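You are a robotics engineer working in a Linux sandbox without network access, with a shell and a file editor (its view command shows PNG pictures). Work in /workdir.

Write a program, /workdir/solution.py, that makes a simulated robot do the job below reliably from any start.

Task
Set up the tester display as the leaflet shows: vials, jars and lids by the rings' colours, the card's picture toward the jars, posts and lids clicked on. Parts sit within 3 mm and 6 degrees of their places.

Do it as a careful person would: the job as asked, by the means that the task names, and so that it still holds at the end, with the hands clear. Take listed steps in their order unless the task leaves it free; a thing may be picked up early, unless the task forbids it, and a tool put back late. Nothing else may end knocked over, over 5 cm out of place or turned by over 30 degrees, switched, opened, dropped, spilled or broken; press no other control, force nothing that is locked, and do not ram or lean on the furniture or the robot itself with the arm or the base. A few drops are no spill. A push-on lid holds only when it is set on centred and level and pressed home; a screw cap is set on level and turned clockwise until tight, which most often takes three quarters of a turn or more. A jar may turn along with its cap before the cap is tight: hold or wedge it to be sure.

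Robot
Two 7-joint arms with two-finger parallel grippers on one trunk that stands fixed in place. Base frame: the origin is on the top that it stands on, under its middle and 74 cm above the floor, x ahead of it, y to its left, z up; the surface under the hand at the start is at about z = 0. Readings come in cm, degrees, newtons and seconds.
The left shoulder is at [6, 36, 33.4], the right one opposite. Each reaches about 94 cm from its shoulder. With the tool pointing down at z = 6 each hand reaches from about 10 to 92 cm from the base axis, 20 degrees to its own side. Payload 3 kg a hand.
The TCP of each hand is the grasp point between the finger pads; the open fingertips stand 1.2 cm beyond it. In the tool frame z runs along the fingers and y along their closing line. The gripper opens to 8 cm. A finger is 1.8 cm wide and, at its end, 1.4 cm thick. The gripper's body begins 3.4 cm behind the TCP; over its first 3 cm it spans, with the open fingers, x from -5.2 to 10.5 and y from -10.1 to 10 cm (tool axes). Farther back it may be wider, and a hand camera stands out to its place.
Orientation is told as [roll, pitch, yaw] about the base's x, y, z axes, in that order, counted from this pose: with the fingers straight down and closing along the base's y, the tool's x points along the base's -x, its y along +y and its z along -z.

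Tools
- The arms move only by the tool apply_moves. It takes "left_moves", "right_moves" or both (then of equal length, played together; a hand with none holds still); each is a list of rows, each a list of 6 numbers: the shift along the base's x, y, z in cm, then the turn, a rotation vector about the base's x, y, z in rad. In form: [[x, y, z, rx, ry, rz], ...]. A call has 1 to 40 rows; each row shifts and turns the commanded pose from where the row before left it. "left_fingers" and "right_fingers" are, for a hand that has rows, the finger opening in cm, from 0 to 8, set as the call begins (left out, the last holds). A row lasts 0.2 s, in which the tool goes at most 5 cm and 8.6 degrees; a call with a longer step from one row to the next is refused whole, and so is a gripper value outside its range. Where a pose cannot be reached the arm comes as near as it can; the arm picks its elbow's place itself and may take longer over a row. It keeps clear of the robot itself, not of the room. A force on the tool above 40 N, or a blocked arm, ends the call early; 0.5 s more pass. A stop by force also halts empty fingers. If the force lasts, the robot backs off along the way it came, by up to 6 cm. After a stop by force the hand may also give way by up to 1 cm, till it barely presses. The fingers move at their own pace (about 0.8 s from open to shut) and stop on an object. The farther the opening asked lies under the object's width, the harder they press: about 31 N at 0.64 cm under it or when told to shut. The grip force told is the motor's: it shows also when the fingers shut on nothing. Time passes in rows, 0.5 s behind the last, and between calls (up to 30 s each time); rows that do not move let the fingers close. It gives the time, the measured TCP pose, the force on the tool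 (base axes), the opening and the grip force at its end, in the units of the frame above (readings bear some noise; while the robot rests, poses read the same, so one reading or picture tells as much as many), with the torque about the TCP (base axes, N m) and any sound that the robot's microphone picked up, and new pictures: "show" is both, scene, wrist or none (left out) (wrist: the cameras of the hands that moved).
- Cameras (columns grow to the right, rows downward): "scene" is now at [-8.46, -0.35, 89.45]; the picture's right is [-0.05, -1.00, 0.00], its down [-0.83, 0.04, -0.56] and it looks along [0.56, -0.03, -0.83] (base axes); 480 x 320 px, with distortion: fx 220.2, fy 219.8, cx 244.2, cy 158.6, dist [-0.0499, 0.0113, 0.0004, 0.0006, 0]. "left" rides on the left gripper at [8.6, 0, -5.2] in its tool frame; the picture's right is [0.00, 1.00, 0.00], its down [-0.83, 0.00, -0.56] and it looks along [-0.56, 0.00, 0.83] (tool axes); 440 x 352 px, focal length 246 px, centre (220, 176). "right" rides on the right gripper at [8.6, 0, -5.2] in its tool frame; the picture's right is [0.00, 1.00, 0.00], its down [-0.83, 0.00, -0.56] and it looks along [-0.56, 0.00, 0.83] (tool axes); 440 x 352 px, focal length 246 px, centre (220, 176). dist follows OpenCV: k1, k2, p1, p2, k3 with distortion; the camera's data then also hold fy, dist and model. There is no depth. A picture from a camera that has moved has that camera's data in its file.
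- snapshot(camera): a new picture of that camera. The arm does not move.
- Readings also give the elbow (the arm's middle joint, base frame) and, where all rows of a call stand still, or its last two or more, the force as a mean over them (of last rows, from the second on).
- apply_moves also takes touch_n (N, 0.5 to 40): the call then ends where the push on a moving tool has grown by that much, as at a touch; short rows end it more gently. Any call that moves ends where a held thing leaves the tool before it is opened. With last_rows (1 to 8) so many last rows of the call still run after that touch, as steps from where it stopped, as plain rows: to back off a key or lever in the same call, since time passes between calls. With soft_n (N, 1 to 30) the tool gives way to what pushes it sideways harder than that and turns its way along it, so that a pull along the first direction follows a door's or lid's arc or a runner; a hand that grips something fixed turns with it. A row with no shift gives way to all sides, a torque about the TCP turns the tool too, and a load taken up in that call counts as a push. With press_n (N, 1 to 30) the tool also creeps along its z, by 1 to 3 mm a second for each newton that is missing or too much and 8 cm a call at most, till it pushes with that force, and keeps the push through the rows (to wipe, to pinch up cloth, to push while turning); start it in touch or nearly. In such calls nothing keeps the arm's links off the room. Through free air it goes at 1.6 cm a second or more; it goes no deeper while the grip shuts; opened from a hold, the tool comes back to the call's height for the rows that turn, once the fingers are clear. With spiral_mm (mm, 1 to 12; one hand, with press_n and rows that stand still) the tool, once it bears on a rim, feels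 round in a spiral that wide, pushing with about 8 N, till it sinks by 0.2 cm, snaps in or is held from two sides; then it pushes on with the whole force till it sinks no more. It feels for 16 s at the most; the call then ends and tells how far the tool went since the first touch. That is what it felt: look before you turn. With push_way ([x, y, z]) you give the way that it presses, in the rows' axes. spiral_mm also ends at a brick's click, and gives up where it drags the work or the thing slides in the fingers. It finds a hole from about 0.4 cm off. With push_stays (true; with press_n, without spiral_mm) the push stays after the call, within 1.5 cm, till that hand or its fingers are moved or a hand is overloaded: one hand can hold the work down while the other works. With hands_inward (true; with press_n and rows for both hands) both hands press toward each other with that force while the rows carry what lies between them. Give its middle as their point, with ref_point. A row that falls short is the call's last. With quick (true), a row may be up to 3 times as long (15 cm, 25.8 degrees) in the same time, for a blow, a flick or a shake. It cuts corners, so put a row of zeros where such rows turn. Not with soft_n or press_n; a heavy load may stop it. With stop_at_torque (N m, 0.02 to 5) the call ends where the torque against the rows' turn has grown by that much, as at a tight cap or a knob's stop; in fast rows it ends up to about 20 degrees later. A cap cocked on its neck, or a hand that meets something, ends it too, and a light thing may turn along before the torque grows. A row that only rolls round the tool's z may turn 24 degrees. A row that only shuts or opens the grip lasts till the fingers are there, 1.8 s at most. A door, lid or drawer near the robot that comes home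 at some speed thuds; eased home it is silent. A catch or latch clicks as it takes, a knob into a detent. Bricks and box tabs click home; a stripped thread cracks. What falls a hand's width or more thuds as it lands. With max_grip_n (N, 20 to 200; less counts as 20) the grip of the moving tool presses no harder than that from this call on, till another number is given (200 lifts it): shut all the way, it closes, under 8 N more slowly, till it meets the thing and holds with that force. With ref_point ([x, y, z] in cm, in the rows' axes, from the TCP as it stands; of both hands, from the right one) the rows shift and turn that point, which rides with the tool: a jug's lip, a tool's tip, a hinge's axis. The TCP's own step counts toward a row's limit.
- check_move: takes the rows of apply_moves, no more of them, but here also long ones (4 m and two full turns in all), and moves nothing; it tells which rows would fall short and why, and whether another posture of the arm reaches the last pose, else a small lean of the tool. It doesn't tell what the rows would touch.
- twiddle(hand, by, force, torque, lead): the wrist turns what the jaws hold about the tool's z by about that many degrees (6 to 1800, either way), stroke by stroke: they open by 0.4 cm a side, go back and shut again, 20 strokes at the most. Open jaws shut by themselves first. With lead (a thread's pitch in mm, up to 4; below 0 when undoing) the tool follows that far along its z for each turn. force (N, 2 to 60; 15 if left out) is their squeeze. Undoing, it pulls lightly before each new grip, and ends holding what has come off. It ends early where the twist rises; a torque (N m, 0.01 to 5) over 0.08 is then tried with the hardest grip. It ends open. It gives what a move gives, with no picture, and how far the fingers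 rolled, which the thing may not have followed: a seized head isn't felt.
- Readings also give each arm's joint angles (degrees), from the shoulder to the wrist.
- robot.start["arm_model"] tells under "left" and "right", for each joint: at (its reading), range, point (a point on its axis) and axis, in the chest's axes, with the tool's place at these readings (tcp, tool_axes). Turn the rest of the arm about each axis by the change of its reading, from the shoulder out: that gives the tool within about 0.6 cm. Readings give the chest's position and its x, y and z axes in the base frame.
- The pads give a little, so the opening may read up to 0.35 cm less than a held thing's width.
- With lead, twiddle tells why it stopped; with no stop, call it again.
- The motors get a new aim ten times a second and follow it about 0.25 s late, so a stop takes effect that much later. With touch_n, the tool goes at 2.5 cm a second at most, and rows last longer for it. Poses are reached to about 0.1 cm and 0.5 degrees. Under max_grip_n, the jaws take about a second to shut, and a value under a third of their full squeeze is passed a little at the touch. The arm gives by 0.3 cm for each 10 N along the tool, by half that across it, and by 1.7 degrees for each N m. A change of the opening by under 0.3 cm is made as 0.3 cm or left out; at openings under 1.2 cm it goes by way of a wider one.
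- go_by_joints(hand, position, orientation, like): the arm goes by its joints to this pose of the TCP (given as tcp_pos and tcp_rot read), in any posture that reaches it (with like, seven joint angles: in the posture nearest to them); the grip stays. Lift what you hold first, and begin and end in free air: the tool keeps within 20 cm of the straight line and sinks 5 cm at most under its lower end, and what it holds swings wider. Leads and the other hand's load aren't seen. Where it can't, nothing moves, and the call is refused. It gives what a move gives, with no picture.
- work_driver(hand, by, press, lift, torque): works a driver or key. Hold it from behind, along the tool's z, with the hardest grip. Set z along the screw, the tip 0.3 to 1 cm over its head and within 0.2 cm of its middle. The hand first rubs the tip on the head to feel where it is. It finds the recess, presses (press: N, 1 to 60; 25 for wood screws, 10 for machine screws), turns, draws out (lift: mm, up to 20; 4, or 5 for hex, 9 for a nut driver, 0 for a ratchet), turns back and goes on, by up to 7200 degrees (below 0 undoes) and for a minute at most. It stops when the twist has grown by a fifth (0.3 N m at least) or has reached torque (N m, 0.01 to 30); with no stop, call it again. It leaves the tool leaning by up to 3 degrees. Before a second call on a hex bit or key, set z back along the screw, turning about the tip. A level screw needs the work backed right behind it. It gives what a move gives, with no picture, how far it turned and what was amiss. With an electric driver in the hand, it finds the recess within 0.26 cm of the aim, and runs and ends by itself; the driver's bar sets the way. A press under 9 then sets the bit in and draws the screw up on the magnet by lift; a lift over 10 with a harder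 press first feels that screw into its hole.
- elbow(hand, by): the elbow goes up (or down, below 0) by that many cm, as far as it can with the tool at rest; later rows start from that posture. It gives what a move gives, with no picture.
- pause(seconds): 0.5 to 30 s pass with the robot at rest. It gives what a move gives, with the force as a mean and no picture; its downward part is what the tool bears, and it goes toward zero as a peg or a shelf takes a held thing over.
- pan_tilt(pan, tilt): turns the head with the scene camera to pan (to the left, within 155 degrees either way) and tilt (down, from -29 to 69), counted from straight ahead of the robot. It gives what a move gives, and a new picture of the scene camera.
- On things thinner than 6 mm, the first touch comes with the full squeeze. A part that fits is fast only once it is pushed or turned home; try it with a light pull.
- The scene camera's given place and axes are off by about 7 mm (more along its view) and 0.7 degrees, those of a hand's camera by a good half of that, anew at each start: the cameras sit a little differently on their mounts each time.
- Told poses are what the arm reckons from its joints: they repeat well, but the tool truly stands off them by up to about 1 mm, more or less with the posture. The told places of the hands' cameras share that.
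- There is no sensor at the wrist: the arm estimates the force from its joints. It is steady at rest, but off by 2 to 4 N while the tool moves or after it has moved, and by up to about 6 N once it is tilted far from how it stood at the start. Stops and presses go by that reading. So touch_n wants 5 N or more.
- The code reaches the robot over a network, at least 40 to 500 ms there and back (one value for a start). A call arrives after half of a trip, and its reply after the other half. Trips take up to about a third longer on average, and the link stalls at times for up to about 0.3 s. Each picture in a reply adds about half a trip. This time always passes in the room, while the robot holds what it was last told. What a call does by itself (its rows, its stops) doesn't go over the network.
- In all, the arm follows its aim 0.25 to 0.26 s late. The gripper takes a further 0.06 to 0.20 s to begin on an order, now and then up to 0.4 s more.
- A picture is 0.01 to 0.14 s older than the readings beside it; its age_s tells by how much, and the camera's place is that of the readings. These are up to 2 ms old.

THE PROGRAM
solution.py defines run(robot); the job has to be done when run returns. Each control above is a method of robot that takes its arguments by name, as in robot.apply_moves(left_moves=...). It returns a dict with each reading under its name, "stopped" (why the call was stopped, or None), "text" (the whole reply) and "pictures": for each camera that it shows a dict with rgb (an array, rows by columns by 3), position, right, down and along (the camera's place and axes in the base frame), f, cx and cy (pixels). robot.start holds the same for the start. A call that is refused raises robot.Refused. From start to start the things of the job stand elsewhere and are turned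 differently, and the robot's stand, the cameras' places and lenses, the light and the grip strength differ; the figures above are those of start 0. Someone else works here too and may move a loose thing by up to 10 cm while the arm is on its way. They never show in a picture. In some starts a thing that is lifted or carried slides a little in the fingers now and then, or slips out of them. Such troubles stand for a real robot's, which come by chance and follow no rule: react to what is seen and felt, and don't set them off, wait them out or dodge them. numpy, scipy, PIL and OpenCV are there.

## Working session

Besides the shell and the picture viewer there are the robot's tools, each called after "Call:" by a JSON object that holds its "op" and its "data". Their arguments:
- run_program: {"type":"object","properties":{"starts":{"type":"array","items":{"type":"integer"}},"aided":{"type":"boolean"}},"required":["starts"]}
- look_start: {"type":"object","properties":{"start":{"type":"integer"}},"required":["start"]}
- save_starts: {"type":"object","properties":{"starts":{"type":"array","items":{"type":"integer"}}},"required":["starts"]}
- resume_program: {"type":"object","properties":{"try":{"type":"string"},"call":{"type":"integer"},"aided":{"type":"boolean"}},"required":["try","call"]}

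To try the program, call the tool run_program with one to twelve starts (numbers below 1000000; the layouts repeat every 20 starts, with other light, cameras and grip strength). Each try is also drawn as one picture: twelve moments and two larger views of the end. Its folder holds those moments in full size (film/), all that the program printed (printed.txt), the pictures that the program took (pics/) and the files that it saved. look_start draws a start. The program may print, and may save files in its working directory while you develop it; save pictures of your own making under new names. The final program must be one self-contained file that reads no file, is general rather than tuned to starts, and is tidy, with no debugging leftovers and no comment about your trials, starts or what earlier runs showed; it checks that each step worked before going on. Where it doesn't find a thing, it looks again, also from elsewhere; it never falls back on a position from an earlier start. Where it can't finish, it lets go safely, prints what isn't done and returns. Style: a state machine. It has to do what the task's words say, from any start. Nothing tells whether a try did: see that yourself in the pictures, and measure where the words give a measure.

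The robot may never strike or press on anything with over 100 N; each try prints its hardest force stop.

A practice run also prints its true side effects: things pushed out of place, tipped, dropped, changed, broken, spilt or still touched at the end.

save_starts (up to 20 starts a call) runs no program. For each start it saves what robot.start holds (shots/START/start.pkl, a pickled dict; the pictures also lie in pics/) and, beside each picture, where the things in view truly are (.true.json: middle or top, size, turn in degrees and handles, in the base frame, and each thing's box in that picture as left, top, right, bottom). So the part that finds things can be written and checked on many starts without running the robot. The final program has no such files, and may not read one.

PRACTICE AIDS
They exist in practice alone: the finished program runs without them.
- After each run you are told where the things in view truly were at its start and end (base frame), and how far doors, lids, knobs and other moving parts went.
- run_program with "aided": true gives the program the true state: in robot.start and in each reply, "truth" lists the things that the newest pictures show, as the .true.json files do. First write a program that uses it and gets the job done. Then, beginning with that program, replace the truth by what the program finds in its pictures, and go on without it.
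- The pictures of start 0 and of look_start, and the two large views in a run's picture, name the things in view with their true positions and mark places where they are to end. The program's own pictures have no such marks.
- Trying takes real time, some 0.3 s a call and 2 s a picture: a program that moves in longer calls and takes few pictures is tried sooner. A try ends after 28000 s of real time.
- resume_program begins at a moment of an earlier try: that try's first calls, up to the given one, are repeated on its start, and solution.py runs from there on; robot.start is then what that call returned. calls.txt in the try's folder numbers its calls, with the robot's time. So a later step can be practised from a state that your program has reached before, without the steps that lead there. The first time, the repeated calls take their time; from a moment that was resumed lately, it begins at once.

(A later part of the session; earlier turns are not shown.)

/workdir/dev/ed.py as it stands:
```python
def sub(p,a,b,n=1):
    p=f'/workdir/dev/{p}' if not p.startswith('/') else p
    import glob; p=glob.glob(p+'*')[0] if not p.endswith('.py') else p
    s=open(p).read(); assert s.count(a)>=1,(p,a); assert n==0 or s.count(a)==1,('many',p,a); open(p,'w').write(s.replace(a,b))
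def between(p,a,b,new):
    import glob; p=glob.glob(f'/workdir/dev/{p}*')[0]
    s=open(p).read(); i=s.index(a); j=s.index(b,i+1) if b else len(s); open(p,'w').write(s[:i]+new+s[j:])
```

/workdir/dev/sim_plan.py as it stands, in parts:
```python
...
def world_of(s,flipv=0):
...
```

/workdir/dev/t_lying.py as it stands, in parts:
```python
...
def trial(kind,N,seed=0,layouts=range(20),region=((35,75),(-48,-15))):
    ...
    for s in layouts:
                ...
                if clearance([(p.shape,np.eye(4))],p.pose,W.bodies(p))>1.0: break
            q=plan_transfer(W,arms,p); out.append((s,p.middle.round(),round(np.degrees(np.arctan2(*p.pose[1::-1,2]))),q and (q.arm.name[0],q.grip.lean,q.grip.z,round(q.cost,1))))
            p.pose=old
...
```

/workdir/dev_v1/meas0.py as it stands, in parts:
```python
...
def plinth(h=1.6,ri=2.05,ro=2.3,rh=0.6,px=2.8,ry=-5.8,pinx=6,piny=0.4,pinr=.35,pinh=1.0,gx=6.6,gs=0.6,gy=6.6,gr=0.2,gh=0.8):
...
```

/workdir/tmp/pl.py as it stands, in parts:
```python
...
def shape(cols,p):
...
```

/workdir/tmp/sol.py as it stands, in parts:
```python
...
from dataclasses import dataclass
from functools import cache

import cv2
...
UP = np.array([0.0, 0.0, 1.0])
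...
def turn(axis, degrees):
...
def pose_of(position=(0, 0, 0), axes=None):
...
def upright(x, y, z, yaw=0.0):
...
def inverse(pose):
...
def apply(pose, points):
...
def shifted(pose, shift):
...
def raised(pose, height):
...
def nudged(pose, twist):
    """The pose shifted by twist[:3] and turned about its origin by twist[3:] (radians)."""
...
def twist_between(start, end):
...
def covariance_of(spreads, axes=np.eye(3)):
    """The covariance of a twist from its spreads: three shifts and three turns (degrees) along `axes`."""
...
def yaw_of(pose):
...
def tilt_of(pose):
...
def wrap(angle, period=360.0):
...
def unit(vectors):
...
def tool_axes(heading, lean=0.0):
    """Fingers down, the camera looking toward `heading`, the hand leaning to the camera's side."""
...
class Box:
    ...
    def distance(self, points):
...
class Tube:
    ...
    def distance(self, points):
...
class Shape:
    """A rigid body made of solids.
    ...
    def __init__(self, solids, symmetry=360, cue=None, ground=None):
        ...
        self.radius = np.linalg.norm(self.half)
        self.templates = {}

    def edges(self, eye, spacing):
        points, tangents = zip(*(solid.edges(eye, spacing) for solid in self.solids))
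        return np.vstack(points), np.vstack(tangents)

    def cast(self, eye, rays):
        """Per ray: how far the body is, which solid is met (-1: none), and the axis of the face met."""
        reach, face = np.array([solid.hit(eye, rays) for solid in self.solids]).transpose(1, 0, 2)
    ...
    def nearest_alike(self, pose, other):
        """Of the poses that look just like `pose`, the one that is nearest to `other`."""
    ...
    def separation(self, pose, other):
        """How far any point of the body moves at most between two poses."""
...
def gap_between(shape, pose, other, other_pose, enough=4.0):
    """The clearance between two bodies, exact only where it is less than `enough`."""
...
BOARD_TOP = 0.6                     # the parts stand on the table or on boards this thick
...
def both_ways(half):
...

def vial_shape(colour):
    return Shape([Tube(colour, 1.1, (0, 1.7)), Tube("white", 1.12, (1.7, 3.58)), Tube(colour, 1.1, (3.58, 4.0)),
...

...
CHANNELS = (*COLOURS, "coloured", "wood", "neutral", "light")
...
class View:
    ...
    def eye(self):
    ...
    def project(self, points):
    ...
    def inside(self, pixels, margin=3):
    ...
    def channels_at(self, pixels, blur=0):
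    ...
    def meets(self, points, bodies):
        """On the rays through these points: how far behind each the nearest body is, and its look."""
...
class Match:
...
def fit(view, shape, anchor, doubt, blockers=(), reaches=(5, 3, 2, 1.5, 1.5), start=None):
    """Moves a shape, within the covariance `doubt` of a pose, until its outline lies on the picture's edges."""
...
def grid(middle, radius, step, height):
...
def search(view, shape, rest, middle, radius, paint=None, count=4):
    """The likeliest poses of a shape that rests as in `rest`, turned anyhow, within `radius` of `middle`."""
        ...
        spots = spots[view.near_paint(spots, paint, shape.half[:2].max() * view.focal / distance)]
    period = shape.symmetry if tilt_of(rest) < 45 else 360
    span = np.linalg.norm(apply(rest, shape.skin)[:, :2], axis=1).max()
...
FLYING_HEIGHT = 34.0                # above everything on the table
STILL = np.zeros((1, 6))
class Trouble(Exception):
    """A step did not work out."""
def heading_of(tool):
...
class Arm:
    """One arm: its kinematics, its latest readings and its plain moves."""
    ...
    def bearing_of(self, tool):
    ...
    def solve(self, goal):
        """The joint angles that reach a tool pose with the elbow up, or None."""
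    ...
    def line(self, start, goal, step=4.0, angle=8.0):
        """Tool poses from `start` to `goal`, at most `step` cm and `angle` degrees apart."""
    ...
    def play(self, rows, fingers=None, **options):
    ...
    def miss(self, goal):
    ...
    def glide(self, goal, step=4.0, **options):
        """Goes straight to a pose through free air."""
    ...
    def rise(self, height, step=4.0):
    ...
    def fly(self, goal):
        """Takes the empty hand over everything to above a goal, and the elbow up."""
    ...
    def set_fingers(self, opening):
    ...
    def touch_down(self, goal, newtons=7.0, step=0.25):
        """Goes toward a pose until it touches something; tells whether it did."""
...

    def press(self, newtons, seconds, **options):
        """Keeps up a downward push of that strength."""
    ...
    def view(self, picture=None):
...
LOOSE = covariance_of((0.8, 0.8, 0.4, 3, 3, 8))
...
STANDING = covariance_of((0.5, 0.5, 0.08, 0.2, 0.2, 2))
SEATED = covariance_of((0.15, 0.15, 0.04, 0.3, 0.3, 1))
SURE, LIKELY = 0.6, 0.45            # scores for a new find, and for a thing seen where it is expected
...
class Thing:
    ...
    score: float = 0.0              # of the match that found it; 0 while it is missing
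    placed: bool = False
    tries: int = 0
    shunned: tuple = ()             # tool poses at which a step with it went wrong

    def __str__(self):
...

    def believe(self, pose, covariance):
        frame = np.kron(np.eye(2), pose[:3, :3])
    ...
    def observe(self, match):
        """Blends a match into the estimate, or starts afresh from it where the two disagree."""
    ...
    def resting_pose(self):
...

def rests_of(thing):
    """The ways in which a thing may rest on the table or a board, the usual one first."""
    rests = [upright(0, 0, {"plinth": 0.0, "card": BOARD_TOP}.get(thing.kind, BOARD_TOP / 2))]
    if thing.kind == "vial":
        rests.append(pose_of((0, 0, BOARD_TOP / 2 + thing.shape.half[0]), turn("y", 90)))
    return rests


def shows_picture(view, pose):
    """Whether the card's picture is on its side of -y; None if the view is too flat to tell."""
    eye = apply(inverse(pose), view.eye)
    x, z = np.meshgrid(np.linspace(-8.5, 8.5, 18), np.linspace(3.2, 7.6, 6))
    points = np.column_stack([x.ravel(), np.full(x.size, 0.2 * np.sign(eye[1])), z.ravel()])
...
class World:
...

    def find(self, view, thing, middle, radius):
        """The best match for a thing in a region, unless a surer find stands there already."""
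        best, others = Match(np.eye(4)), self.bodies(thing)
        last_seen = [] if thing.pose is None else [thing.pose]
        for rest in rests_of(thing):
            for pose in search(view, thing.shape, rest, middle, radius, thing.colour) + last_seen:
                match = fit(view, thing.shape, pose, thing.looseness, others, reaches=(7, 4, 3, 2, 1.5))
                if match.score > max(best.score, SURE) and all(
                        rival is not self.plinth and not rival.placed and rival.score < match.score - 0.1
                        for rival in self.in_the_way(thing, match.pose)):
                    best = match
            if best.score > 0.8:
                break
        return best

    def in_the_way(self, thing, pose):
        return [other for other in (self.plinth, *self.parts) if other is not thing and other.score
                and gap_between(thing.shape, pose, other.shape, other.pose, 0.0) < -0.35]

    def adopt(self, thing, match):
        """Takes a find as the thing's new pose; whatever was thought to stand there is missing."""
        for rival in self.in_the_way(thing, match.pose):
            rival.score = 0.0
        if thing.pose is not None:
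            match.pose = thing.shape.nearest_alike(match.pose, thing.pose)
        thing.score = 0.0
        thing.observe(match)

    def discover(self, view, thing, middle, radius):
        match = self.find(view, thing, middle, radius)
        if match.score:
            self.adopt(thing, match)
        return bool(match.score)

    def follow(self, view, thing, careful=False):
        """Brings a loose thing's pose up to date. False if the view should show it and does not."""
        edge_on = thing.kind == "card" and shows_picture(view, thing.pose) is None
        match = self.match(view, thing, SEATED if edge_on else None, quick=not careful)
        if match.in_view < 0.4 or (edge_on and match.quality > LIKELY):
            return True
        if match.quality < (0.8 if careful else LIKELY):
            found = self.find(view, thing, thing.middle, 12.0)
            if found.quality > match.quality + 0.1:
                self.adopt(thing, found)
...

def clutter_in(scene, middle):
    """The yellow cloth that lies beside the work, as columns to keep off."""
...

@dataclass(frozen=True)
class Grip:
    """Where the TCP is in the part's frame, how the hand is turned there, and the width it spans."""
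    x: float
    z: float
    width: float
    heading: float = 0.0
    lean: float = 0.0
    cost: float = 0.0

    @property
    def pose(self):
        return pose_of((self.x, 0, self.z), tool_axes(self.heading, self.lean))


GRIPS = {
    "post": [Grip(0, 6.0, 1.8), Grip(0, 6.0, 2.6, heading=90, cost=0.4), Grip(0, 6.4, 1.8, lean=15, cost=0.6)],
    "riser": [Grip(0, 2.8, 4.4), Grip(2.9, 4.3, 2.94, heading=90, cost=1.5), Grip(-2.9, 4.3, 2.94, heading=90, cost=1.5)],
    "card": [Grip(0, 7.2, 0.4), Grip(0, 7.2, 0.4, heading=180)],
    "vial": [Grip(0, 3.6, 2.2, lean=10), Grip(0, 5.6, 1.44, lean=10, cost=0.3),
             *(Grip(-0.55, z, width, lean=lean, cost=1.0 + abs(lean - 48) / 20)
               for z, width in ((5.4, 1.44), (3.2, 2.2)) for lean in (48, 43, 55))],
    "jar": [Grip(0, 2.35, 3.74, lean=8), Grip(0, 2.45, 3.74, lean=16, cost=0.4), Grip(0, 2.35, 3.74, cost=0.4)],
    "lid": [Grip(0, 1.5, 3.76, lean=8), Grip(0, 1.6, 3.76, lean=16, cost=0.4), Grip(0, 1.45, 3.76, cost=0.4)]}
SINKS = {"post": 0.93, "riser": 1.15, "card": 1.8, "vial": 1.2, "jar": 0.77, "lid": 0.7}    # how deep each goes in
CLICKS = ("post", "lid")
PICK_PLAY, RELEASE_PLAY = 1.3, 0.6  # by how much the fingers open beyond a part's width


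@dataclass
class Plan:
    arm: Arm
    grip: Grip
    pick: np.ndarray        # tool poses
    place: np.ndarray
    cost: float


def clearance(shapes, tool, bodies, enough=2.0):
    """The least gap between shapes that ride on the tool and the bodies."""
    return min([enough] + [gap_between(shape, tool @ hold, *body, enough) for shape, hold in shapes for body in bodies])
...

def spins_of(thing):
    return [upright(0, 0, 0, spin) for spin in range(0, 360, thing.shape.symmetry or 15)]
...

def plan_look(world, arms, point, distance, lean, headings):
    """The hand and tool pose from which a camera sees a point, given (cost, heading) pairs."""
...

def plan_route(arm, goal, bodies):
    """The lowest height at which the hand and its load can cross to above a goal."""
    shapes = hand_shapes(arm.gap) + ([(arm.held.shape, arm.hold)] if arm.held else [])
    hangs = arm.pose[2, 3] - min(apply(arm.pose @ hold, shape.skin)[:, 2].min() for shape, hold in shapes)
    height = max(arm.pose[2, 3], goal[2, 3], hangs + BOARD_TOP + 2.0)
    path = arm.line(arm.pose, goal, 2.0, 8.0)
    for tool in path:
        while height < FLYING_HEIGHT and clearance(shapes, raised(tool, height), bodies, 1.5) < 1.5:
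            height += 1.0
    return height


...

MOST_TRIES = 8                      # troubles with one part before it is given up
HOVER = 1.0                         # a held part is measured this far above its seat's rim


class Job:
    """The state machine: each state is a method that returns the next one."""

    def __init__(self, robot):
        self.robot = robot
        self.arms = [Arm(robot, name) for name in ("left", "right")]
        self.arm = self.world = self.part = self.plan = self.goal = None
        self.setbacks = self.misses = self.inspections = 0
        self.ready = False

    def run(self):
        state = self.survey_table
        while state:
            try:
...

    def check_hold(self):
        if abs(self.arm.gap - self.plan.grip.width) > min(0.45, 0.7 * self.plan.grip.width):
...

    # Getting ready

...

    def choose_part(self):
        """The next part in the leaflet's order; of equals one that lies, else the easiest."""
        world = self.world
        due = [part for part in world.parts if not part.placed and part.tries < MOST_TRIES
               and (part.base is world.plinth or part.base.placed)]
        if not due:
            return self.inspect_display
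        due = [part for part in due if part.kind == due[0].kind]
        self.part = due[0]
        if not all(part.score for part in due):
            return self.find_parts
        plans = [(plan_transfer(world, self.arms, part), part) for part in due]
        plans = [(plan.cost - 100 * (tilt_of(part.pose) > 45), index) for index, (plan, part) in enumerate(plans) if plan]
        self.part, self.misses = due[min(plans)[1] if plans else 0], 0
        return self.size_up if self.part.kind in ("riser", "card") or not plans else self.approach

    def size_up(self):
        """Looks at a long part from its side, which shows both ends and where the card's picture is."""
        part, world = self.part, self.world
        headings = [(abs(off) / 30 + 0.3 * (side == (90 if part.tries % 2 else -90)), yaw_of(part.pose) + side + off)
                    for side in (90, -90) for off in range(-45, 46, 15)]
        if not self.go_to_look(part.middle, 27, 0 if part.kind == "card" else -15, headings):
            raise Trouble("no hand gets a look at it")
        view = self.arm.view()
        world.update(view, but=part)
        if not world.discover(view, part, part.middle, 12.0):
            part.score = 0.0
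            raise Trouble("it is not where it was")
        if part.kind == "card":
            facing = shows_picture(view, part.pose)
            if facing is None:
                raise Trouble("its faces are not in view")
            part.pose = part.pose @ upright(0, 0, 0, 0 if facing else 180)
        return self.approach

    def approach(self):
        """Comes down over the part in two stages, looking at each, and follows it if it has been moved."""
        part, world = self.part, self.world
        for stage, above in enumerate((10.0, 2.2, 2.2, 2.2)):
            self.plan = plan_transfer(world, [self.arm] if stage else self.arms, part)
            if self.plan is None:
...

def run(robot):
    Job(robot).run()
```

View /workdir/tmp/a.png

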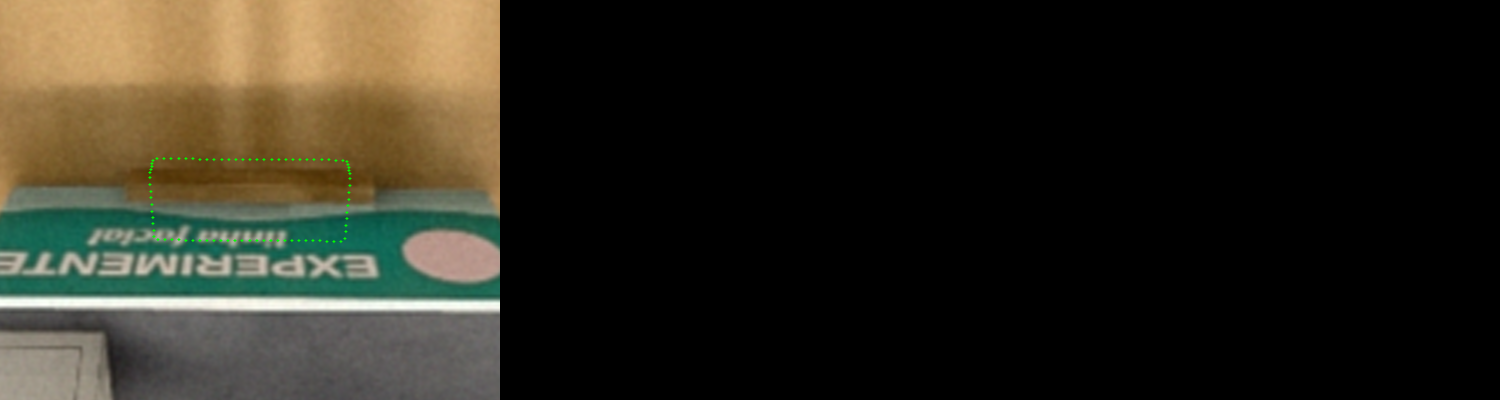

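```bash
cd /workdir/dev && cp -r /workdir/dev /workdir/dev_bak1 && python3 - <<'EOF'
from ed import *
# ---- geometry
sub('p1','''        self.templates = {}

''','''        self.templates = {}

    @cached_property
    def core(self):
        """The first solid alone: the one on which other things rest."""
        return Shape(self.solids[:1])

''')
sub('p1','from functools import cache\n','from functools import cache, cached_property\n')
sub('p2','''def vial_shape(colour):''','''def holder_shape():
    return Shape([Box("wood", both_ways(5.0), both_ways(1.0), (0, 1.0))])


def vial_shape(colour):''')
sub('p3','period = shape.symmetry if tilt_of(rest) < 45 else 360','period = shape.symmetry if tilt_of(rest) < 1 else 360')

# ---- world
sub('p5','''    placed: bool = False
''','''    placed: bool = False
    clicked: bool = False
    dropped: bool = False
''')
sub('p5','''    def believe(self''','''    def seat_pose(self):
        """Its place on its base, turned as nearly as may be to how it is now."""
        return self.shape.nearest_alike(self.base.pose @ self.seat, self.pose)

    def is_seated(self, pose):
        """Whether the thing sits in its place when it is at that pose. A click has proved the last millimetres."""
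        twist = twist_between(self.shape.nearest_alike(self.base.pose @ self.seat, pose), pose)
        errors = np.linalg.norm(twist[:2]) / 0.3, abs(twist[2]) / 0.3, np.degrees(np.linalg.norm(twist[3:])) / 5
        return max(errors) < (4 if self.clicked else 1)

    def believe(self''')
between('p5','def rests_of','def shows_picture','''def rests_of(thing):
    """The ways in which a thing may rest on the table or a board, the usual one first."""
    if thing.kind in ("plinth", "card"):
        return [upright(0, 0, BOARD_TOP if thing.kind == "card" else 0.0)]
    tilts = [0] + [90] * (thing.kind in ("post", "vial", "jar"))
    if thing.dropped and thing.kind != "riser":
        tilts += [25, 65]
    axes = [turn(axis, tilt) for tilt in tilts for axis in ("yx" if tilt and thing.shape.symmetry else "y")]
    return [pose_of((0, 0, BOARD_TOP / 2 - (thing.shape.skin @ each[2]).min()), each) for each in axes]


''')
between('p5','    def find(self','    def adopt','''    def find(self, view, thing, middle, radius):
        """The best match for a thing in a region, unless a surer find stands there already."""
        best, others = Match(np.eye(4)), self.bodies(thing)
        for poses in self.guesses(view, thing, middle, radius):
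            for pose in poses:
                match = fit(view, thing.shape, pose, thing.looseness, others, reaches=(7, 4, 3, 2, 1.5))
                if match.score > max(best.score, SURE) and self.has_room(thing, match):
                    best = match
            if best.score > 0.8:
                break
        return best

    def guesses(self, view, thing, middle, radius):
        """Poses to try, for one way of resting after another. Only a dropped part can lie on the display."""
        known = [] if thing.pose is None else [thing.pose] + [thing.seat_pose() for _ in range(thing.dropped)]
        for rest in rests_of(thing):
            poses = search(view, thing.shape, rest, middle, radius, thing.colour)
            yield known + [self.on_top(view, thing, pose) if thing.dropped else pose for pose in poses]
            known = []

    def on_top(self, view, thing, pose):
        """A pose moved toward the eye until it rests on the display and not within it."""
        toward = view.eye - apply(pose, thing.shape.middle)
        while pose[2, 3] < view.eye[2] / 2 and self.sinks_in(thing, pose, 0.1):
            pose = shifted(pose, 0.25 * toward / toward[2])
        return pose

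    def sinks_in(self, thing, pose, depth):
        display = [other for other in (self.plinth, *self.parts) if other is self.plinth or other.placed]
        return any(gap_between(thing.shape, pose, other.shape.core if thing.dropped else other.shape, other.pose, 0.0) < -depth
                   for other in display if other is not thing)

    def rivals(self, thing, pose):
        """The loose parts that are thought to stand where a thing is seen."""
        return [other for other in self.parts if other is not thing and other.score and not other.placed
                and gap_between(thing.shape, pose, other.shape, other.pose, 0.0) < -0.35]

    def has_room(self, thing, match):
        return ((thing is self.plinth or not self.sinks_in(thing, match.pose, 0.35))
                and all(rival.score < match.score - 0.1 for rival in self.rivals(thing, match.pose)))

''')
sub('p5','for rival in self.in_the_way(thing, match.pose):','for rival in self.rivals(thing, match.pose):')
sub('p5','''            if found.quality > match.quality + 0.1:''','''            if found.score > match.score + 0.1:''')
sub('p5','''def clutter_in(''','''def bare_spots(view, middle, radius, size):
    """Points on the table or a board around which the view shows nothing but even ground."""
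    spots = []
    for spot in grid(middle, radius, 3.0, BOARD_TOP / 2):
        points = grid(spot, size, 0.7, spot[2])
        if view.inside(view.project(points)).all() and (view.meets(points, view.blockers)[0] > 0).all():
            seen = view.channels_at(view.project(points), blur=1)
            wood, light = seen[:, CHANNELS.index("wood")], seen[:, CHANNELS.index("light")]
            if np.ptp(wood) < 0.6 and np.ptp(light) < 0.7 and seen[:, CHANNELS.index("coloured")].max() < 0.5:
                spots.append(spot * [1, 1, 2 * (wood.mean() > 0.5)])
    return spots


def clutter_in(''')

# ---- planning
between('p6','@dataclass(frozen=True)','def clearance','''@dataclass(frozen=True)
class Grip:
    """Where the TCP is in the part's frame, how the hand is turned there, and the width it spans."""
    z: float
    width: float
    x: float = 0.0
    heading: float = 0.0
    lean: float = 0.0
    aside: float = 0.0      # how far the TCP is off the part's axis, toward the side that the hand leans to
    cost: float = 0.0

    @property
    def pose(self):
        return upright(self.x, 0, self.z, self.heading) @ pose_of((-np.sign(self.lean) * self.aside, 0, 0), tool_axes(0, self.lean))


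def lying_grips(heights, width, aside, heading=0, leans=(48, -70, 43, -76, 55, 90, -90)):
    """Grips for a part that lies: from the side of its top, or else from straight above."""
    return [Grip(z, width, 0, heading, lean, aside, 1.0 + 0.1 * rank + 0.2 * place)
            for place, z in enumerate(heights) for rank, lean in enumerate(leans)]


GRIPS = {
    "post": [Grip(6.0, 1.8), Grip(6.0, 2.6, heading=90, cost=0.4), Grip(6.4, 1.8, lean=15, cost=0.6),
             *lying_grips([6.0], 1.8, 0.35), *lying_grips([6.0], 2.6, 0.72, heading=90)],
    "riser": [Grip(2.8, 4.4), *(Grip(4.3, 2.94, x, heading=90, cost=1.5) for x in both_ways(2.9))],
    "card": [Grip(7.2, 0.4), Grip(7.2, 0.4, heading=180)],
    "vial": [Grip(3.6, 2.2, lean=10), Grip(5.6, 1.44, lean=10, cost=0.6), *lying_grips([3.3, 4.0], 2.2, 0.55)],
    "jar": [Grip(2.35, 3.74, lean=8), Grip(2.45, 3.74, lean=16, cost=0.4), Grip(2.35, 3.74, cost=0.4),
            *lying_grips([2.6], 3.74, 0.6, leans=(-60, 33, 90, -90))],
    "lid": [Grip(1.5, 3.76, lean=8), Grip(1.6, 3.76, lean=16, cost=0.4), Grip(1.45, 3.76, cost=0.4)]}
SINKS = {"post": 0.93, "riser": 1.15, "card": 1.8, "vial": 1.2, "jar": 0.77, "lid": 0.7}    # how deep each goes in
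CLICKS = ("post", "lid")
WIDE_PLAY, CLOSE_PLAY = 1.3, 0.6    # by how much the fingers open beyond a part's width


@dataclass
class Plan:
    arm: Arm
    grip: Grip
    opening: float
    pick: np.ndarray        # tool poses
    place: np.ndarray
    cost: float


''')
between('p6','def spins_of','def plan_look','''def tools_for(thing, pose, hold):
    """The tool poses that put a thing at a pose, or at one that looks the same, with the hand above it."""
    tools = [pose @ upright(0, 0, 0, spin) @ inverse(hold) for spin in range(0, 360, thing.shape.symmetry or 15)]
    return [tool for tool in tools if abs(tool[2, 1]) < 0.45 and tool[2, 2] < -0.2]


def plan_place(world, arm, thing, end, hold, width):
    """The cost and the tool pose for setting a thing down at a pose; the camera best looks from the display's front."""
    front, hand, bodies = yaw_of(world.plinth.pose) + 90, hand_shapes(width + CLOSE_PLAY), world.bodies(thing)
    options = [(0.3 * abs(wrap(heading_of(tool) - front)) / 90 * (not thing.shape.symmetry)
                + 5 * abs(tool[2, 1]) + shyness(thing, tool), tool) for tool in tools_for(thing, end, hold)]
    return cheapest(options, lambda tool: stance_cost(arm, tool, hand, bodies))


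def plan_pick(world, arm, thing, start, grip, place, limit):
    """The cost, and the tool pose and opening, for taking a thing with little turning of the wrist till `place`."""
    wrist, sense, middle = arm.solve(place)[6], np.sign(arm.axes[6, 2]), arm.limits[6].mean()
    hands, bodies = {play: hand_shapes(grip.width + play) for play in (WIDE_PLAY, CLOSE_PLAY)}, world.bodies(thing)
    options = []
    for tool in tools_for(thing, start, inverse(grip.pose)):
        angle = wrist + sense * (arm.bearing_of(place) - heading_of(place) + heading_of(tool) - arm.bearing_of(tool))
        cost = 0.4 * abs(wrap(angle - middle) + middle - wrist) / 180 + 2 * abs(tool[2, 1]) + shyness(thing, tool)
        options += [(cost + 2.0 * (play == CLOSE_PLAY), (tool, play)) for play in hands]
    return cheapest(options, lambda option: stance_cost(arm, option[0], hands[option[1]], bodies), limit)


def plan_transfer(world, arms, thing, start, end, places=None):
    """The best hand and grip for taking a thing from one pose to another, or None.

    `places` keeps the ways of setting it down for further calls with the same end.
    """
    best, places = None, {} if places is None else places
    for grip in GRIPS[thing.kind]:
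        for arm in sorted(arms, key=lambda arm: np.linalg.norm(arm.shoulder - start[:3, 3])):
            least, limit = grip.cost + np.linalg.norm(arm.shoulder - start[:3, 3]) / 100, best.cost if best else np.inf
            if least >= limit or not tools_for(thing, start, inverse(grip.pose)):
                continue
            if (arm, grip) not in places:
                places[arm, grip] = plan_place(world, arm, thing, end, inverse(grip.pose), grip.width)
            place_cost, place = places[arm, grip]
            if place is not None:
                pick_cost, pick = plan_pick(world, arm, thing, start, grip, place, limit - least - place_cost)
                if pick is not None:
                    best = Plan(arm, grip, grip.width + pick[1], pick[0], place, least + place_cost + pick_cost)
    return best


def plan_detour(world, arms, thing, spots):
    """A pose at one of the spots to which a thing can be taken, and from which it can go to its seat; or None."""
    rest, bodies, places = thing.resting_pose(), world.bodies(thing), {}
    axes = rest[:3, :3]
    axes = nudged(rest, [0, 0, 0, *np.radians(wrap(tilt_of(rest), 90)) * unit(np.cross(axes[:, 2], UP))])[:3, :3]
    roomy = sorted(spots, key=lambda spot: np.linalg.norm(spot - thing.middle) / 10 - min(
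        [9.0] + [shape.distance(apply(inverse(pose), spot[None])) for shape, pose in bodies]))
    chosen = []
    for spot in roomy:
        if len(chosen) < 5 and all(np.linalg.norm(spot - other) > 5 for other in chosen):
            chosen.append(spot)
    options = []
    for spot in chosen:
        for yaw in range(0, 360, 30) if thing.shape.symmetry or tilt_of(rest) > 45 else [0]:
            turned = pose_of(axes=turn("z", yaw) @ axes)
            middle, lowest = apply(turned, thing.shape.middle), apply(turned, thing.shape.skin)[:, 2].min()
            pose = shifted(turned, spot - [middle[0], middle[1], lowest])
            onward = (clearance([(thing.shape, np.eye(4))], pose, bodies) > 1.0
                      and plan_transfer(world, arms, thing, pose, thing.seat_pose(), places))
            options += [(onward.cost, pose)] if onward else []

    def first_leg(pose):
        plan = plan_transfer(world, arms, thing, rest, pose)
        return plan.cost / 4 if plan else np.inf

    return cheapest(options, first_leg)[1]


''')
between('p6','def plan_route',None,'''def plan_route(arm, goal, bodies):
    """The lowest height at which the hand and its load can cross to above a goal."""
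    shapes = hand_shapes(arm.gap) + ([(arm.held.shape, arm.hold)] if arm.held else [])
    height = max(arm.pose[2, 3], goal[2, 3])
    for tool in arm.line(arm.pose, goal, 2.0, 8.0):
        hangs = tool[2, 3] - min(apply(tool @ hold, shape.skin)[:, 2].min() for shape, hold in shapes)
        height = max(height, hangs + BOARD_TOP + 2.0)
        while height < FLYING_HEIGHT and clearance(shapes, raised(tool, height), bodies, 1.5) < 1.5:
            height += 1.0
    return height
''')
EOF
sed -i 's/plan_transfer(W,arms,p)/plan_transfer(W,arms,p,p.resting_pose(),p.seat_pose())/' sim_plan.py t_lying.py
cat > t1.py <<'EOF'
from t_lying import *
import t_lying
def trial2(kind,N,seed=0,layouts=range(20)):
    rng=np.random.default_rng(seed); out=[]
    for s in layouts:
        W,arms,_,_=world_of(s)
        order=['post','riser','card','vial','jar','lid']
        for p in W.parts:
            if order.index(p.kind)<order.index(kind): p.placed=True; p.pose=p.base.pose@p.seat
        same=[p for p in W.parts if p.kind==kind and p.pose is not None]
        for _ in range(N):
            p=same[rng.integers(len(same))]; old=p.pose; rests=rests_of(p)[1:]
            while True:
                xy=old[:2,3]+rng.uniform(-10,10,2); rest=rests[rng.integers(len(rests))]
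                p.pose=upright(*xy,-.3+.6*rng.integers(2),rng.uniform(0,360))@rest
                if clearance([(p.shape,np.eye(4))],p.pose,W.bodies(p))>1.0: break
            t=time.time(); q=plan_transfer(W,arms,p,p.resting_pose(),p.seat_pose()); r='direct' if q else None
            if not q:
                d=plan_detour(W,arms,p,list(grid(p.middle,15,3,.3))); r='detour' if d is not None else None
            out.append((r,s,p.middle.round(),round(np.degrees(np.arctan2(*p.pose[1::-1,2]))),q and q.grip.lean,round(time.time()-t,1)))
            p.pose=old
    return out
import collections
for kind in sys.argv[1:]:
    o=trial2(kind,2); print(kind,collections.Counter(x[0] for x in o),collections.Counter(x[4] for x in o),'t',np.mean([x[5] for x in o]),max(x[5] for x in o)); print([x[1:4] for x in o if not x[0]][:12],flush=True)
EOF
(python3 t1.py vial jar > /tmp/o1 2>&1 &) ; timeout 570 python3 t1.py post; cat /tmp/o1
```

```text
post Counter({'direct': 23, None: 9, 'detour': 8}) Counter({None: 17, -70: 14, 48: 4, 43: 4, -76: 1}) t 3.62 11.6
[(1, array([52., 41.,  1.]), 138), (5, array([45., 50.,  1.]), -98), (6, array([55., 44.,  1.]), -161), (9, array([39., 50.,  1.]), -151), (10, array([28., 33.,  1.]), 176), (14, array([63., 30.,  2.]), 47), (18, array([-1., 20.,  1.]), 153), (18, array([11., 19.,  2.]), -168), (19, array([46., 32.,  2.]), 31)]
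```

```bash
sleep 200; cat /tmp/o1
```

```text
vial Counter({'direct': 30, None: 6, 'detour': 4}) Counter({48: 14, -70: 11, None: 10, -76: 4, 55: 1}) t 8.517500000000002 40.4
[(5, array([ 49., -21.,   1.]), 108), (6, array([ 59., -28.,   2.]), -77), (11, array([ 60., -40.,   1.]), 104), (15, array([ 65., -22.,   1.]), 97), (16, array([ 43., -47.,   1.]), -103), (19, array([ 60., -25.,   1.]), 180)]
```

```bash
cd /workdir/dev && cat /tmp/o1 | tail -2; cat > t2.py <<'EOF'
from sim_plan import *
for s,xy,yaw,kind in ((5,(49,-21),108,'vial'),(6,(59,-28),-77,'vial'),(11,(60,-40),104,'vial'),(15,(65,-22),97,'vial'),(16,(43,-47),-103,'vial'),(19,(60,-25),180,'vial'),(1,(52,41),138,'post'),(6,(55,44),-161,'post'),(10,(28,33),176,'post'),(14,(63,30),47,'post')):
    W,arms,_,_=world_of(s); order=['post','riser','card','vial','jar','lid']
    for p in W.parts:
        if order.index(p.kind)<order.index(kind): p.placed=True; p.pose=p.base.pose@p.seat
    p=min([p for p in W.parts if p.kind==kind and p.pose is not None],key=lambda p:np.linalg.norm(p.middle[:2]-xy))
    p.pose=upright(0,0,-.3,yaw)@rests_of(p)[1]; p.pose=shifted(p.pose,[xy[0]-p.middle[0],xy[1]-p.middle[1],0])
    B=W.bodies(p); out=[]
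    for g in GRIPS[kind]:
        if abs(g.lean)<40: continue
        for t in tools_for(p,p.resting_pose(),inverse(g.pose)):
            if abs(t[2,1])>.1: continue
            hand=hand_shapes(g.width+.6)
            low=[apply(t,sh.skin)[:,2].min() for sh,_ in hand]
            ik=''.join(a.name[0] for a in arms if a.solve(t) is not None and a.solve(shifted(t,8*UP)) is not None)
            pl=''.join(a.name[0] for a in arms if plan_place(W,a,p,p.seat_pose(),inverse(g.pose),g.width)[1] is not None)
            if g.z in (3.3,6): out.append(f"{g.lean}:{min(low[0]-.8,low[1]):.1f},c{clearance(hand,t,B):.1f},{ik}/{pl}")
    print(s,kind,' '.join(out))
EOF
python3 t2.py
```

```text
vial Counter({'direct': 30, None: 6, 'detour': 4}) Counter({48: 14, -70: 11, None: 10, -76: 4, 55: 1}) t 8.517500000000002 40.4
[(5, array([ 49., -21.,   1.]), 108), (6, array([ 59., -28.,   2.]), -77), (11, array([ 60., -40.,   1.]), 104), (15, array([ 65., -22.,   1.]), 97), (16, array([ 43., -47.,   1.]), -103), (19, array([ 60., -25.,   1.]), 180)]
5 vial 48:0.2,c-1.4,lr/l -70:0.2,c-0.2,l/lr 43:-0.1,c-1.6,lr/l -76:0.3,c0.5,l/l 55:0.2,c-0.8,lr/ 90:0.5,c-1.1,lr/ -90:0.5,c1.6,lr/
6 vial 48:0.2,c-0.7,r/lr -70:0.2,c-0.9,r/lr 43:-0.1,c-0.7,r/lr -76:0.3,c-1.2,r/lr 55:0.2,c-0.7,r/ 90:0.5,c-1.7,r/ -90:0.5,c-1.7,r/
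11 vial 48:0.2,c-2.2,r/lr -70:0.2,c-1.1,/lr 43:-0.1,c-2.2,r/lr -76:0.3,c-0.4,r/lr 55:0.2,c-1.3,r/ 90:0.5,c-0.2,r/ -90:0.5,c0.8,r/
15 vial 48:0.2,c-1.3,lr/lr -70:0.2,c-0.6,l/lr 43:-0.1,c-1.6,lr/lr -76:0.3,c0.1,l/lr 55:0.2,c-1.1,lr/ 90:0.5,c1.3,r/ -90:0.5,c1.3,r/
16 vial 48:0.2,c-2.4,r/lr -70:0.2,c-1.7,r/lr 43:-0.1,c-2.5,r/lr -76:0.3,c-1.7,r/lr 55:0.2,c-2.2,r/ 90:0.5,c-0.5,r/ -90:0.5,c-0.5,r/
19 vial 48:0.2,c-1.6,lr/lr -70:0.2,c-1.7,lr/lr 43:-0.1,c-1.3,lr/lr -76:0.3,c-1.8,lr/lr 55:0.2,c-1.7,l/ 90:0.5,c-2.1,r/ -90:0.5,c-2.1,r/
1 post 48:0.2,c-0.4,l/lr -70:0.2,c-0.4,l/r 43:-0.1,c-0.4,l/lr -76:0.3,c-0.4,l/ 55:0.2,c-0.4,l/ 90:0.5,c0.1,/ -90:0.5,c0.1,l/
6 post 48:0.2,c-2.2,/lr -70:0.2,c-0.4,l/lr 43:-0.1,c-2.2,/lr -76:0.3,c-0.2,l/ 55:0.2,c-1.7,/ 90:0.5,c-0.1,l/ -90:0.5,c-0.1,l/
10 post 48:0.2,c-7.0,r/r -70:0.2,c-4.1,r/r 43:-0.1,c-6.7,r/r -76:0.3,c-3.6,r/ 55:0.2,c-7.2,r/ 90:0.5,c0.2,r/ -90:0.5,c-2.0,r/
14 post 48:0.2,c-0.2,l/lr -70:0.2,c-0.2,l/lr 43:-0.1,c-0.2,l/lr -76:0.3,c-0.3,l/ 55:0.2,c-0.2,l/ 90:0.5,c-0.3,l/ -90:0.5,c-0.3,l/
```

```bash
cd /workdir/dev && python3 - <<'EOF'
from ed import *
sub('p4','''    def press(self''','''    def lower(self, goal):
        """Goes down to a pose through air that should be free, ready to stop at a touch."""
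        self.glide(goal, step=0.5, touch_n=15)

    def press(self''')
between('p7','MOST_TRIES = 8','    def run(self)','''MOST_TRIES = 8                      # troubles with one part before it is given up
HOVERS = (2.5, 0.9)                 # a held part is measured this far above its seat's rim


class Job:
    """The state machine: each state is a method that returns the next one."""

    def __init__(self, robot):
        self.robot = robot
        self.arms = [Arm(robot, name) for name in ("left", "right")]
        self.arm = self.world = self.part = self.plan = None
        self.goal = None            # the tool's pose with the part in its seat
        self.stopover = None        # where the part is set down first, if it cannot go straight to its seat
        self.setbacks = self.inspections = 0
        self.ready = False

''')
between('p7','    def check_hold','    # Getting ready','''    def holds_part(self):
        return abs(self.arm.gap - self.plan.grip.width) < min(0.45, 0.7 * self.plan.grip.width)

    def check_hold(self):
        if not self.holds_part():
            raise Trouble(f"it is not in the fingers, which stand {self.arm.gap:.2f} cm apart")

    def plan_for(self, part, arms):
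        end = part.seat_pose() if self.stopover is None else self.stopover
        return plan_transfer(self.world, arms, part, part.resting_pose(), end)

    def locate_base(self, view, base):
        """Measures the plinth afresh in a view, then what stands between it and a seat; tells whether any shows."""
        world = self.world
        if base is world.plinth:
            match = world.match(view, base)
            if match.in_view > 0.15 and match.quality < LIKELY:
                match = world.find(view, base, base.middle, 12.0)
            below = False
        else:
            below = self.locate_base(view, base.base)
            match = world.match(view, base, SEATED if below else STANDING)
        seen = match.in_view > 0.15 and match.quality > LIKELY
        if seen:
            world.carry_along(base, match.pose)
        return seen or below

    def locate_held(self, view):
        """Measures how the part sits in the fingers, in which it may have slid or swung."""
        arm, part = self.arm, self.part
        doubt = covariance_of((0.3, 0.1, 0.4, 0.6, 4, 0.6), arm.pose[:3, :3])
        others = self.world.bodies(part)
        match = fit(view, part.shape, part.pose, doubt, others)
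        if match.quality < 0.75:
            starts = [arm.pose @ pose_of((x, 0, 0), turn("y", swing)) @ inverse(arm.pose) @ shifted(part.pose, -drop * UP)
                      for x in (0, -0.4, 0.4) for drop in (0, 0.4, 0.9, 1.5) for swing in (0, -10, 10)]
            moved = max((fit(view, part.shape, pose, doubt, others, (8, 5, 3, 2, 1.5)) for pose in starts),
                        key=lambda match: match.score)
            match = moved if moved.score > match.score + 0.1 else match
        if match.quality > SURE:
            part.observe(match)
            arm.hold = inverse(arm.pose) @ part.pose

    def has_gone_in(self):
        sink = SINKS[self.part.kind]
        return self.part.pose[2, 3] - self.part.seat_pose()[2, 3] < max(0.6 * sink, sink - 0.45)

    def cross_to(self, goal):
        """Takes the hand and its load up, over and down to a pose."""
        arm = self.arm
        height = plan_route(arm, goal, self.world.bodies(arm.held))
        for pose in (raised(arm.aim, height), raised(goal, height)):
            if arm.miss(pose) > 0.3:
                arm.glide(pose, step=3.0)
                self.check_hold()
        if arm.miss(goal) > 0.3:
            arm.lower(goal)
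            self.check_hold()

    def let_go(self):
        """Opens the fingers a little and draws them off the part."""
        arm = self.arm
        arm.set_fingers(self.plan.grip.width + CLOSE_PLAY)
        top = apply(arm.held.pose, arm.held.shape.skin)[:, 2].max()
        arm.held = None
        arm.rise(top + 7.0, step=2.0)

    def set_down(self, tool):
        """Sets the held part down on the table or a board."""
        self.cross_to(shifted(tool, 2.5 * UP))
        if not self.arm.touch_down(shifted(tool, -1.0 * UP)):
            raise Trouble("there is nothing under it to stand on")
        self.part.believe(self.part.pose, LOOSE)
        self.let_go()

    def look_at_seat(self, view, part):
        """Measures a part that should be in its seat; None if the view does not show enough of that place."""
        match = self.world.match(view, part, covariance_of((0.3, 0.3, 0.2, 2, 2, 3)))
        if part.kind == "card" and shows_picture(view, match.pose) is False:
            match.pose = match.pose @ upright(0, 0, 0, 180)
            match = fit(view, part.shape, match.pose, SEATED, self.world.bodies(part))
        return match if match.in_view > 0.35 else None

''')
between('p7','    def choose_part','def run(robot)','''    def choose_part(self):
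        """The next part in the leaflet's order; of equals one that has fallen, else the easiest."""
        world, self.stopover = self.world, None
        due = [part for part in world.parts if not part.placed and part.tries < MOST_TRIES
               and (part.base is world.plinth or part.base.placed)]
        if not due:
            return self.inspect_display
        due = [part for part in due if part.kind == due[0].kind]
        for self.part in due:
            if not self.part.score:
                return self.find_parts
            if self.part.is_seated(self.part.pose) and (self.part.clicked or self.part.kind not in CLICKS):
                return self.verify
        plans = [(self.plan_for(part, self.arms), part) for part in due]
        costs = [plan.cost - 100 * (part.dropped or tilt_of(part.pose) > 45) if plan else 100 + part.tries for plan, part in plans]
        plan, self.part = plans[int(np.argmin(costs))]
        fallen_post = self.part.kind == "post" and tilt_of(self.part.pose) > 45
        return self.size_up if self.part.kind in ("riser", "card") or fallen_post or not plan else self.approach

    def size_up(self):
        """Looks at a part from its side, which shows both its ends, the card's picture and the room around it."""
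        part, world = self.part, self.world
        length = part.pose[:3, 2 if tilt_of(part.pose) > 45 else 0]
        headings = [(abs(off) / 30 + 0.3 * (side == (90 if part.tries % 2 else -90)),
                     np.degrees(np.arctan2(length[1], length[0])) + side + off) for side in (90, -90) for off in range(-45, 46, 15)]
        if not self.go_to_look(part.middle, 27, 0 if part.kind == "card" else -15, headings):
            raise Trouble("no hand gets a look at it")
        view = self.arm.view()
        world.update(view, but=part)
        if not world.discover(view, part, part.middle, 12.0):
            part.score = 0.0
            raise Trouble("it is not where it was")
        if part.kind == "card":
            facing = shows_picture(view, part.pose)
            if facing is None:
                raise Trouble("its faces are not in view")
            part.pose = part.pose @ upright(0, 0, 0, 0 if facing else 180)
        elif not self.plan_for(part, self.arms):
            spots = bare_spots(view, part.middle, 21.0, part.shape.radius + 0.5)
            self.stopover = plan_detour(world, self.arms, part, spots)
        return self.approach

    def approach(self):
        """Comes down over the part in two stages, looking at each, and follows it if it is being moved."""
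        part, world = self.part, self.world
        for stage, above in enumerate((10.0, 2.2, 2.2, 2.2, 2.2)):
            plan = self.plan_for(part, [self.arm] if stage else self.arms)
            if plan is None:
                raise Trouble("no grip is free and in reach")
            self.use(plan.arm)
            self.plan, arm, expected = plan, plan.arm, part.pose
            pose = raised(plan.pick, apply(part.pose, part.shape.skin)[:, 2].max() + above)
            if not stage:
                arm.fly(pose)
                arm.glide(pose, fingers=8)
            else:
                if arm.miss(raised(pose, arm.pose[2, 3])) > 2.0:
                    height = plan_route(arm, pose, world.bodies())
                    arm.rise(height)
                    arm.glide(raised(pose, height))
                arm.glide(pose, step=1.5, fingers=plan.opening)
            view = arm.view()
            world.update(view, but=part)
            if not part.score or not world.follow(view, part, careful=True):
                part.score = 0.0
                raise Trouble("it is not where it was")
            shift = part.shape.separation(expected, part.pose)
            if shift > 2.5 and part.kind in ("riser", "card"):
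                raise Trouble("it has been moved")
            if stage and shift < 0.4:
                return self.grasp
        raise Trouble("it does not stay in place")

    def grasp(self):
        """Goes down round the part, shuts the fingers, lifts it a little and checks that it is held."""
        arm, part, grip = self.arm, self.part, self.plan.grip
        rest = part.shape.nearest_alike(part.resting_pose(), self.plan.pick @ inverse(grip.pose))
        pick = rest @ grip.pose
        if arm.miss(raised(pick, arm.pose[2, 3])) > 0.25:
            arm.glide(raised(pick, arm.aim[2, 3]))
        if arm.touch_down(pick, newtons=9, step=0.5) and arm.pose[2, 3] > pick[2, 3] + 0.6:
            raise Trouble("the fingers met something on the way down")
        arm.set_fingers(0)
        self.check_hold()
        if part.kind == "card" and rest[2, 3] < 2 * BOARD_TOP:
            self.world.holder = [(holder_shape(), rest)]
        # The pads centre the part and square it up; its place along them stays as it was seen.
        off = twist_between(inverse(grip.pose), inverse(arm.pose) @ rest)
        arm.held, arm.hold = part, nudged(inverse(grip.pose), off * [1, 0, 1, 0, 1, 0])
        swing = 0.4 if tilt_of(rest) < 0.1 else 1.5
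        part.believe(arm.pose @ arm.hold, covariance_of((0.1, 0.05, 0.15, 0.3, swing, 0.3), arm.pose[:3, :3]))
        self.plan.pick = arm.pose
        arm.glide(shifted(arm.aim, 3.0 * UP), step=1.0)
        self.check_hold()
        return self.carry if self.stopover is None else self.set_aside

    def set_aside(self):
        """Sets the part down at its stopover, where it is easier to take."""
        place = plan_place(self.world, self.arm, self.part, self.stopover, self.arm.hold, self.plan.grip.width)[1]
        if place is None:
            return self.put_back
        self.part.tries += 1
        self.set_down(place)
        return self.choose_part

    def carry(self):
        """Takes the part to above its seat."""
        arm, part = self.arm, self.part
        place = plan_place(self.world, arm, part, part.seat_pose(), arm.hold, self.plan.grip.width)[1]
        if place is None:
            return self.put_back
        self.cross_to(shifted(place, (SINKS[part.kind] + HOVERS[0]) * UP))
        return self.align

    def align(self):
        """Measures the held part and its seat in one picture, and brings the one over the other."""
        arm, part = self.arm, self.part
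        for _ in range(4):
            view = arm.view()
            if part.kind != "card":
                self.locate_held(view)
            if not self.locate_base(view, part.base):
                raise Trouble("the display is not seen where it stood")
            self.goal = part.seat_pose() @ inverse(arm.hold)
            hover = shifted(self.goal, (SINKS[part.kind] + HOVERS[1]) * UP)
            if arm.miss(hover) < 0.5:
                return self.insert
            if arm.miss(raised(hover, arm.pose[2, 3])) < 1.0:
                arm.lower(hover)
            elif np.isfinite(stance_cost(arm, self.goal, hand_shapes(arm.gap), self.world.bodies(part))):
                self.cross_to(hover)
            else:
                return self.carry
        raise Trouble("it cannot be brought over its seat")

    def insert(self):
        """Lowers the part until it touches, feels for the seat if it is on the rim, and checks the depth."""
        arm = self.arm
        near = shifted(self.goal, (SINKS[self.part.kind] + 0.45) * UP)
        arm.glide(near)
        lag = 0.7 * (near - arm.pose)[:3, 3] * [1, 1, 0]        # the joints stop a little short of their aim
        arm.glide(shifted(near, lag - 0.15 * UP))
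        arm.heard = []
        arm.touch_down(shifted(self.goal, lag - 0.3 * UP))
        self.check_hold()
        if not self.has_gone_in():
            arm.press(10, 0.2, spiral_mm=3)
            arm.press(2, 0.6)
            self.check_hold()
        if not self.has_gone_in():
            raise Trouble("it stands on the rim of its seat")
        return self.press if self.part.kind in CLICKS else self.release

    def press(self):
        """Presses a post or lid home, harder each time, until it clicks."""
        arm = self.arm
        for newtons in (17, 28, 30):
            if "snap" not in arm.heard:
                arm.press(newtons, 1.4)
        arm.press(2, 0.8)
        self.part.clicked = "snap" in arm.heard
        if not self.part.clicked:
            raise Trouble("it does not click")
        return self.release

    def release(self):
        self.let_go()
        return self.verify

    def verify(self):
        """Checks in a picture that the part sits where it should, if need be from the display's front."""
        part, front = self.part, yaw_of(self.world.plinth.pose) + 90
        part.placed, part.pose, seen = True, part.seat_pose(), None
        at_hand = part.kind != "card" and self.arm and np.linalg.norm(self.arm.pose[:3, 3] - part.middle) < 15
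        for side in (None, 0, 40, -40)[not at_hand:]:
            if side is not None:
                headings = [(abs(off) / 30, front + side + off) for off in range(-45, 46, 15)]
                if not self.go_to_look(part.middle, 25, -10, headings):
                    continue
            view = self.arm.view()
            match = self.locate_base(view, part.base) and self.look_at_seat(view, part)
            if match and match.quality > LIKELY:
                if part.is_seated(match.pose):
                    part.pose, part.dropped = part.seat_pose(), False
                    if part.kind == "riser":
                        part.pose = part.shape.nearest_alike(part.pose, part.base.pose)
                    print(f"{part}: set")
                    return self.choose_part
                seen = match if side is not None else seen
        part.placed, part.dropped, part.score = False, True, 0.0
        if seen:
            part.observe(seen)
        raise Trouble("it does not sit in its place")

    # When something goes wrong, and the end

    def recover(self):
        """Goes on with a part that is still held; otherwise clears the hand and begins the step anew."""
        if not self.ready:
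            return self.survey_table if self.setbacks < 4 else self.finish
        arm, part = self.arm, self.part
        if part:
            part.tries += 1
            part.shunned += (arm.pose,) if arm else ()
        if arm and arm.held:
            arm.play(STILL)
            if self.holds_part():
                if part.tries > MOST_TRIES + 2 or part.clicked:
                    return self.release
                arm.glide(shifted(arm.aim, 1.5 * UP), step=1.0)
                return self.carry if part.tries < MOST_TRIES and self.stopover is None else self.put_back
            arm.held, part.dropped, part.score, part.shunned = None, True, 0.0, ()
        if arm and not arm.parked:
            arm.set_fingers(arm.gap + CLOSE_PLAY)
            arm.rise(FLYING_HEIGHT, step=2.0)
        return self.choose_part

    def put_back(self):
        """Sets the held part down where it was taken from."""
        self.part.tries += 1
        self.set_down(self.plan.pick)
        return self.choose_part

    def inspect_display(self):
        """Looks the display over from its front corners. A part on top that neither view bears out is checked closely."""
        world, self.part = self.world, None
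        self.inspections += 1
        bases = [part.base for part in world.parts if part.placed]
        doubtful = [part for part in world.parts if part.placed and part not in bases and part.kind != "post"]
        for side in (25, -25) if self.inspections < 4 else ():
            headings = [(abs(off) / 30, yaw_of(world.plinth.pose) + 90 + side + off) for off in range(-45, 46, 15)]
            if doubtful and self.go_to_look(apply(world.plinth.pose, (0, 0, 6)), 30, 0, headings):
                view = self.arm.view()
                if self.locate_base(view, world.plinth):
                    matches = [(part, self.look_at_seat(view, part)) for part in doubtful]
                    doubtful = [part for part, match in matches if not (match and match.quality > SURE and part.is_seated(match.pose))]
        self.unchecked = doubtful if self.inspections < 4 else []
        return self.check_next

    def check_next(self):
        return self.finish

    def finish(self):
        if self.arm and self.arm.held:
            self.put_back()
        self.use(None)
        undone = [str(part) for part in self.world.parts if not part.placed] if self.ready else ["everything"]
        print(f"Not done: {', '.join(undone)}" if undone else "The display is set up.")


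''')
EOF
cat /tmp/o1 | tail -2
```

```text
vial Counter({'direct': 30, None: 6, 'detour': 4}) Counter({48: 14, -70: 11, None: 10, -76: 4, 55: 1}) t 8.517500000000002 40.4
[(5, array([ 49., -21.,   1.]), 108), (6, array([ 59., -28.,   2.]), -77), (11, array([ 60., -40.,   1.]), 104), (15, array([ 65., -22.,   1.]), 97), (16, array([ 43., -47.,   1.]), -103), (19, array([ 60., -25.,   1.]), 180)]
```

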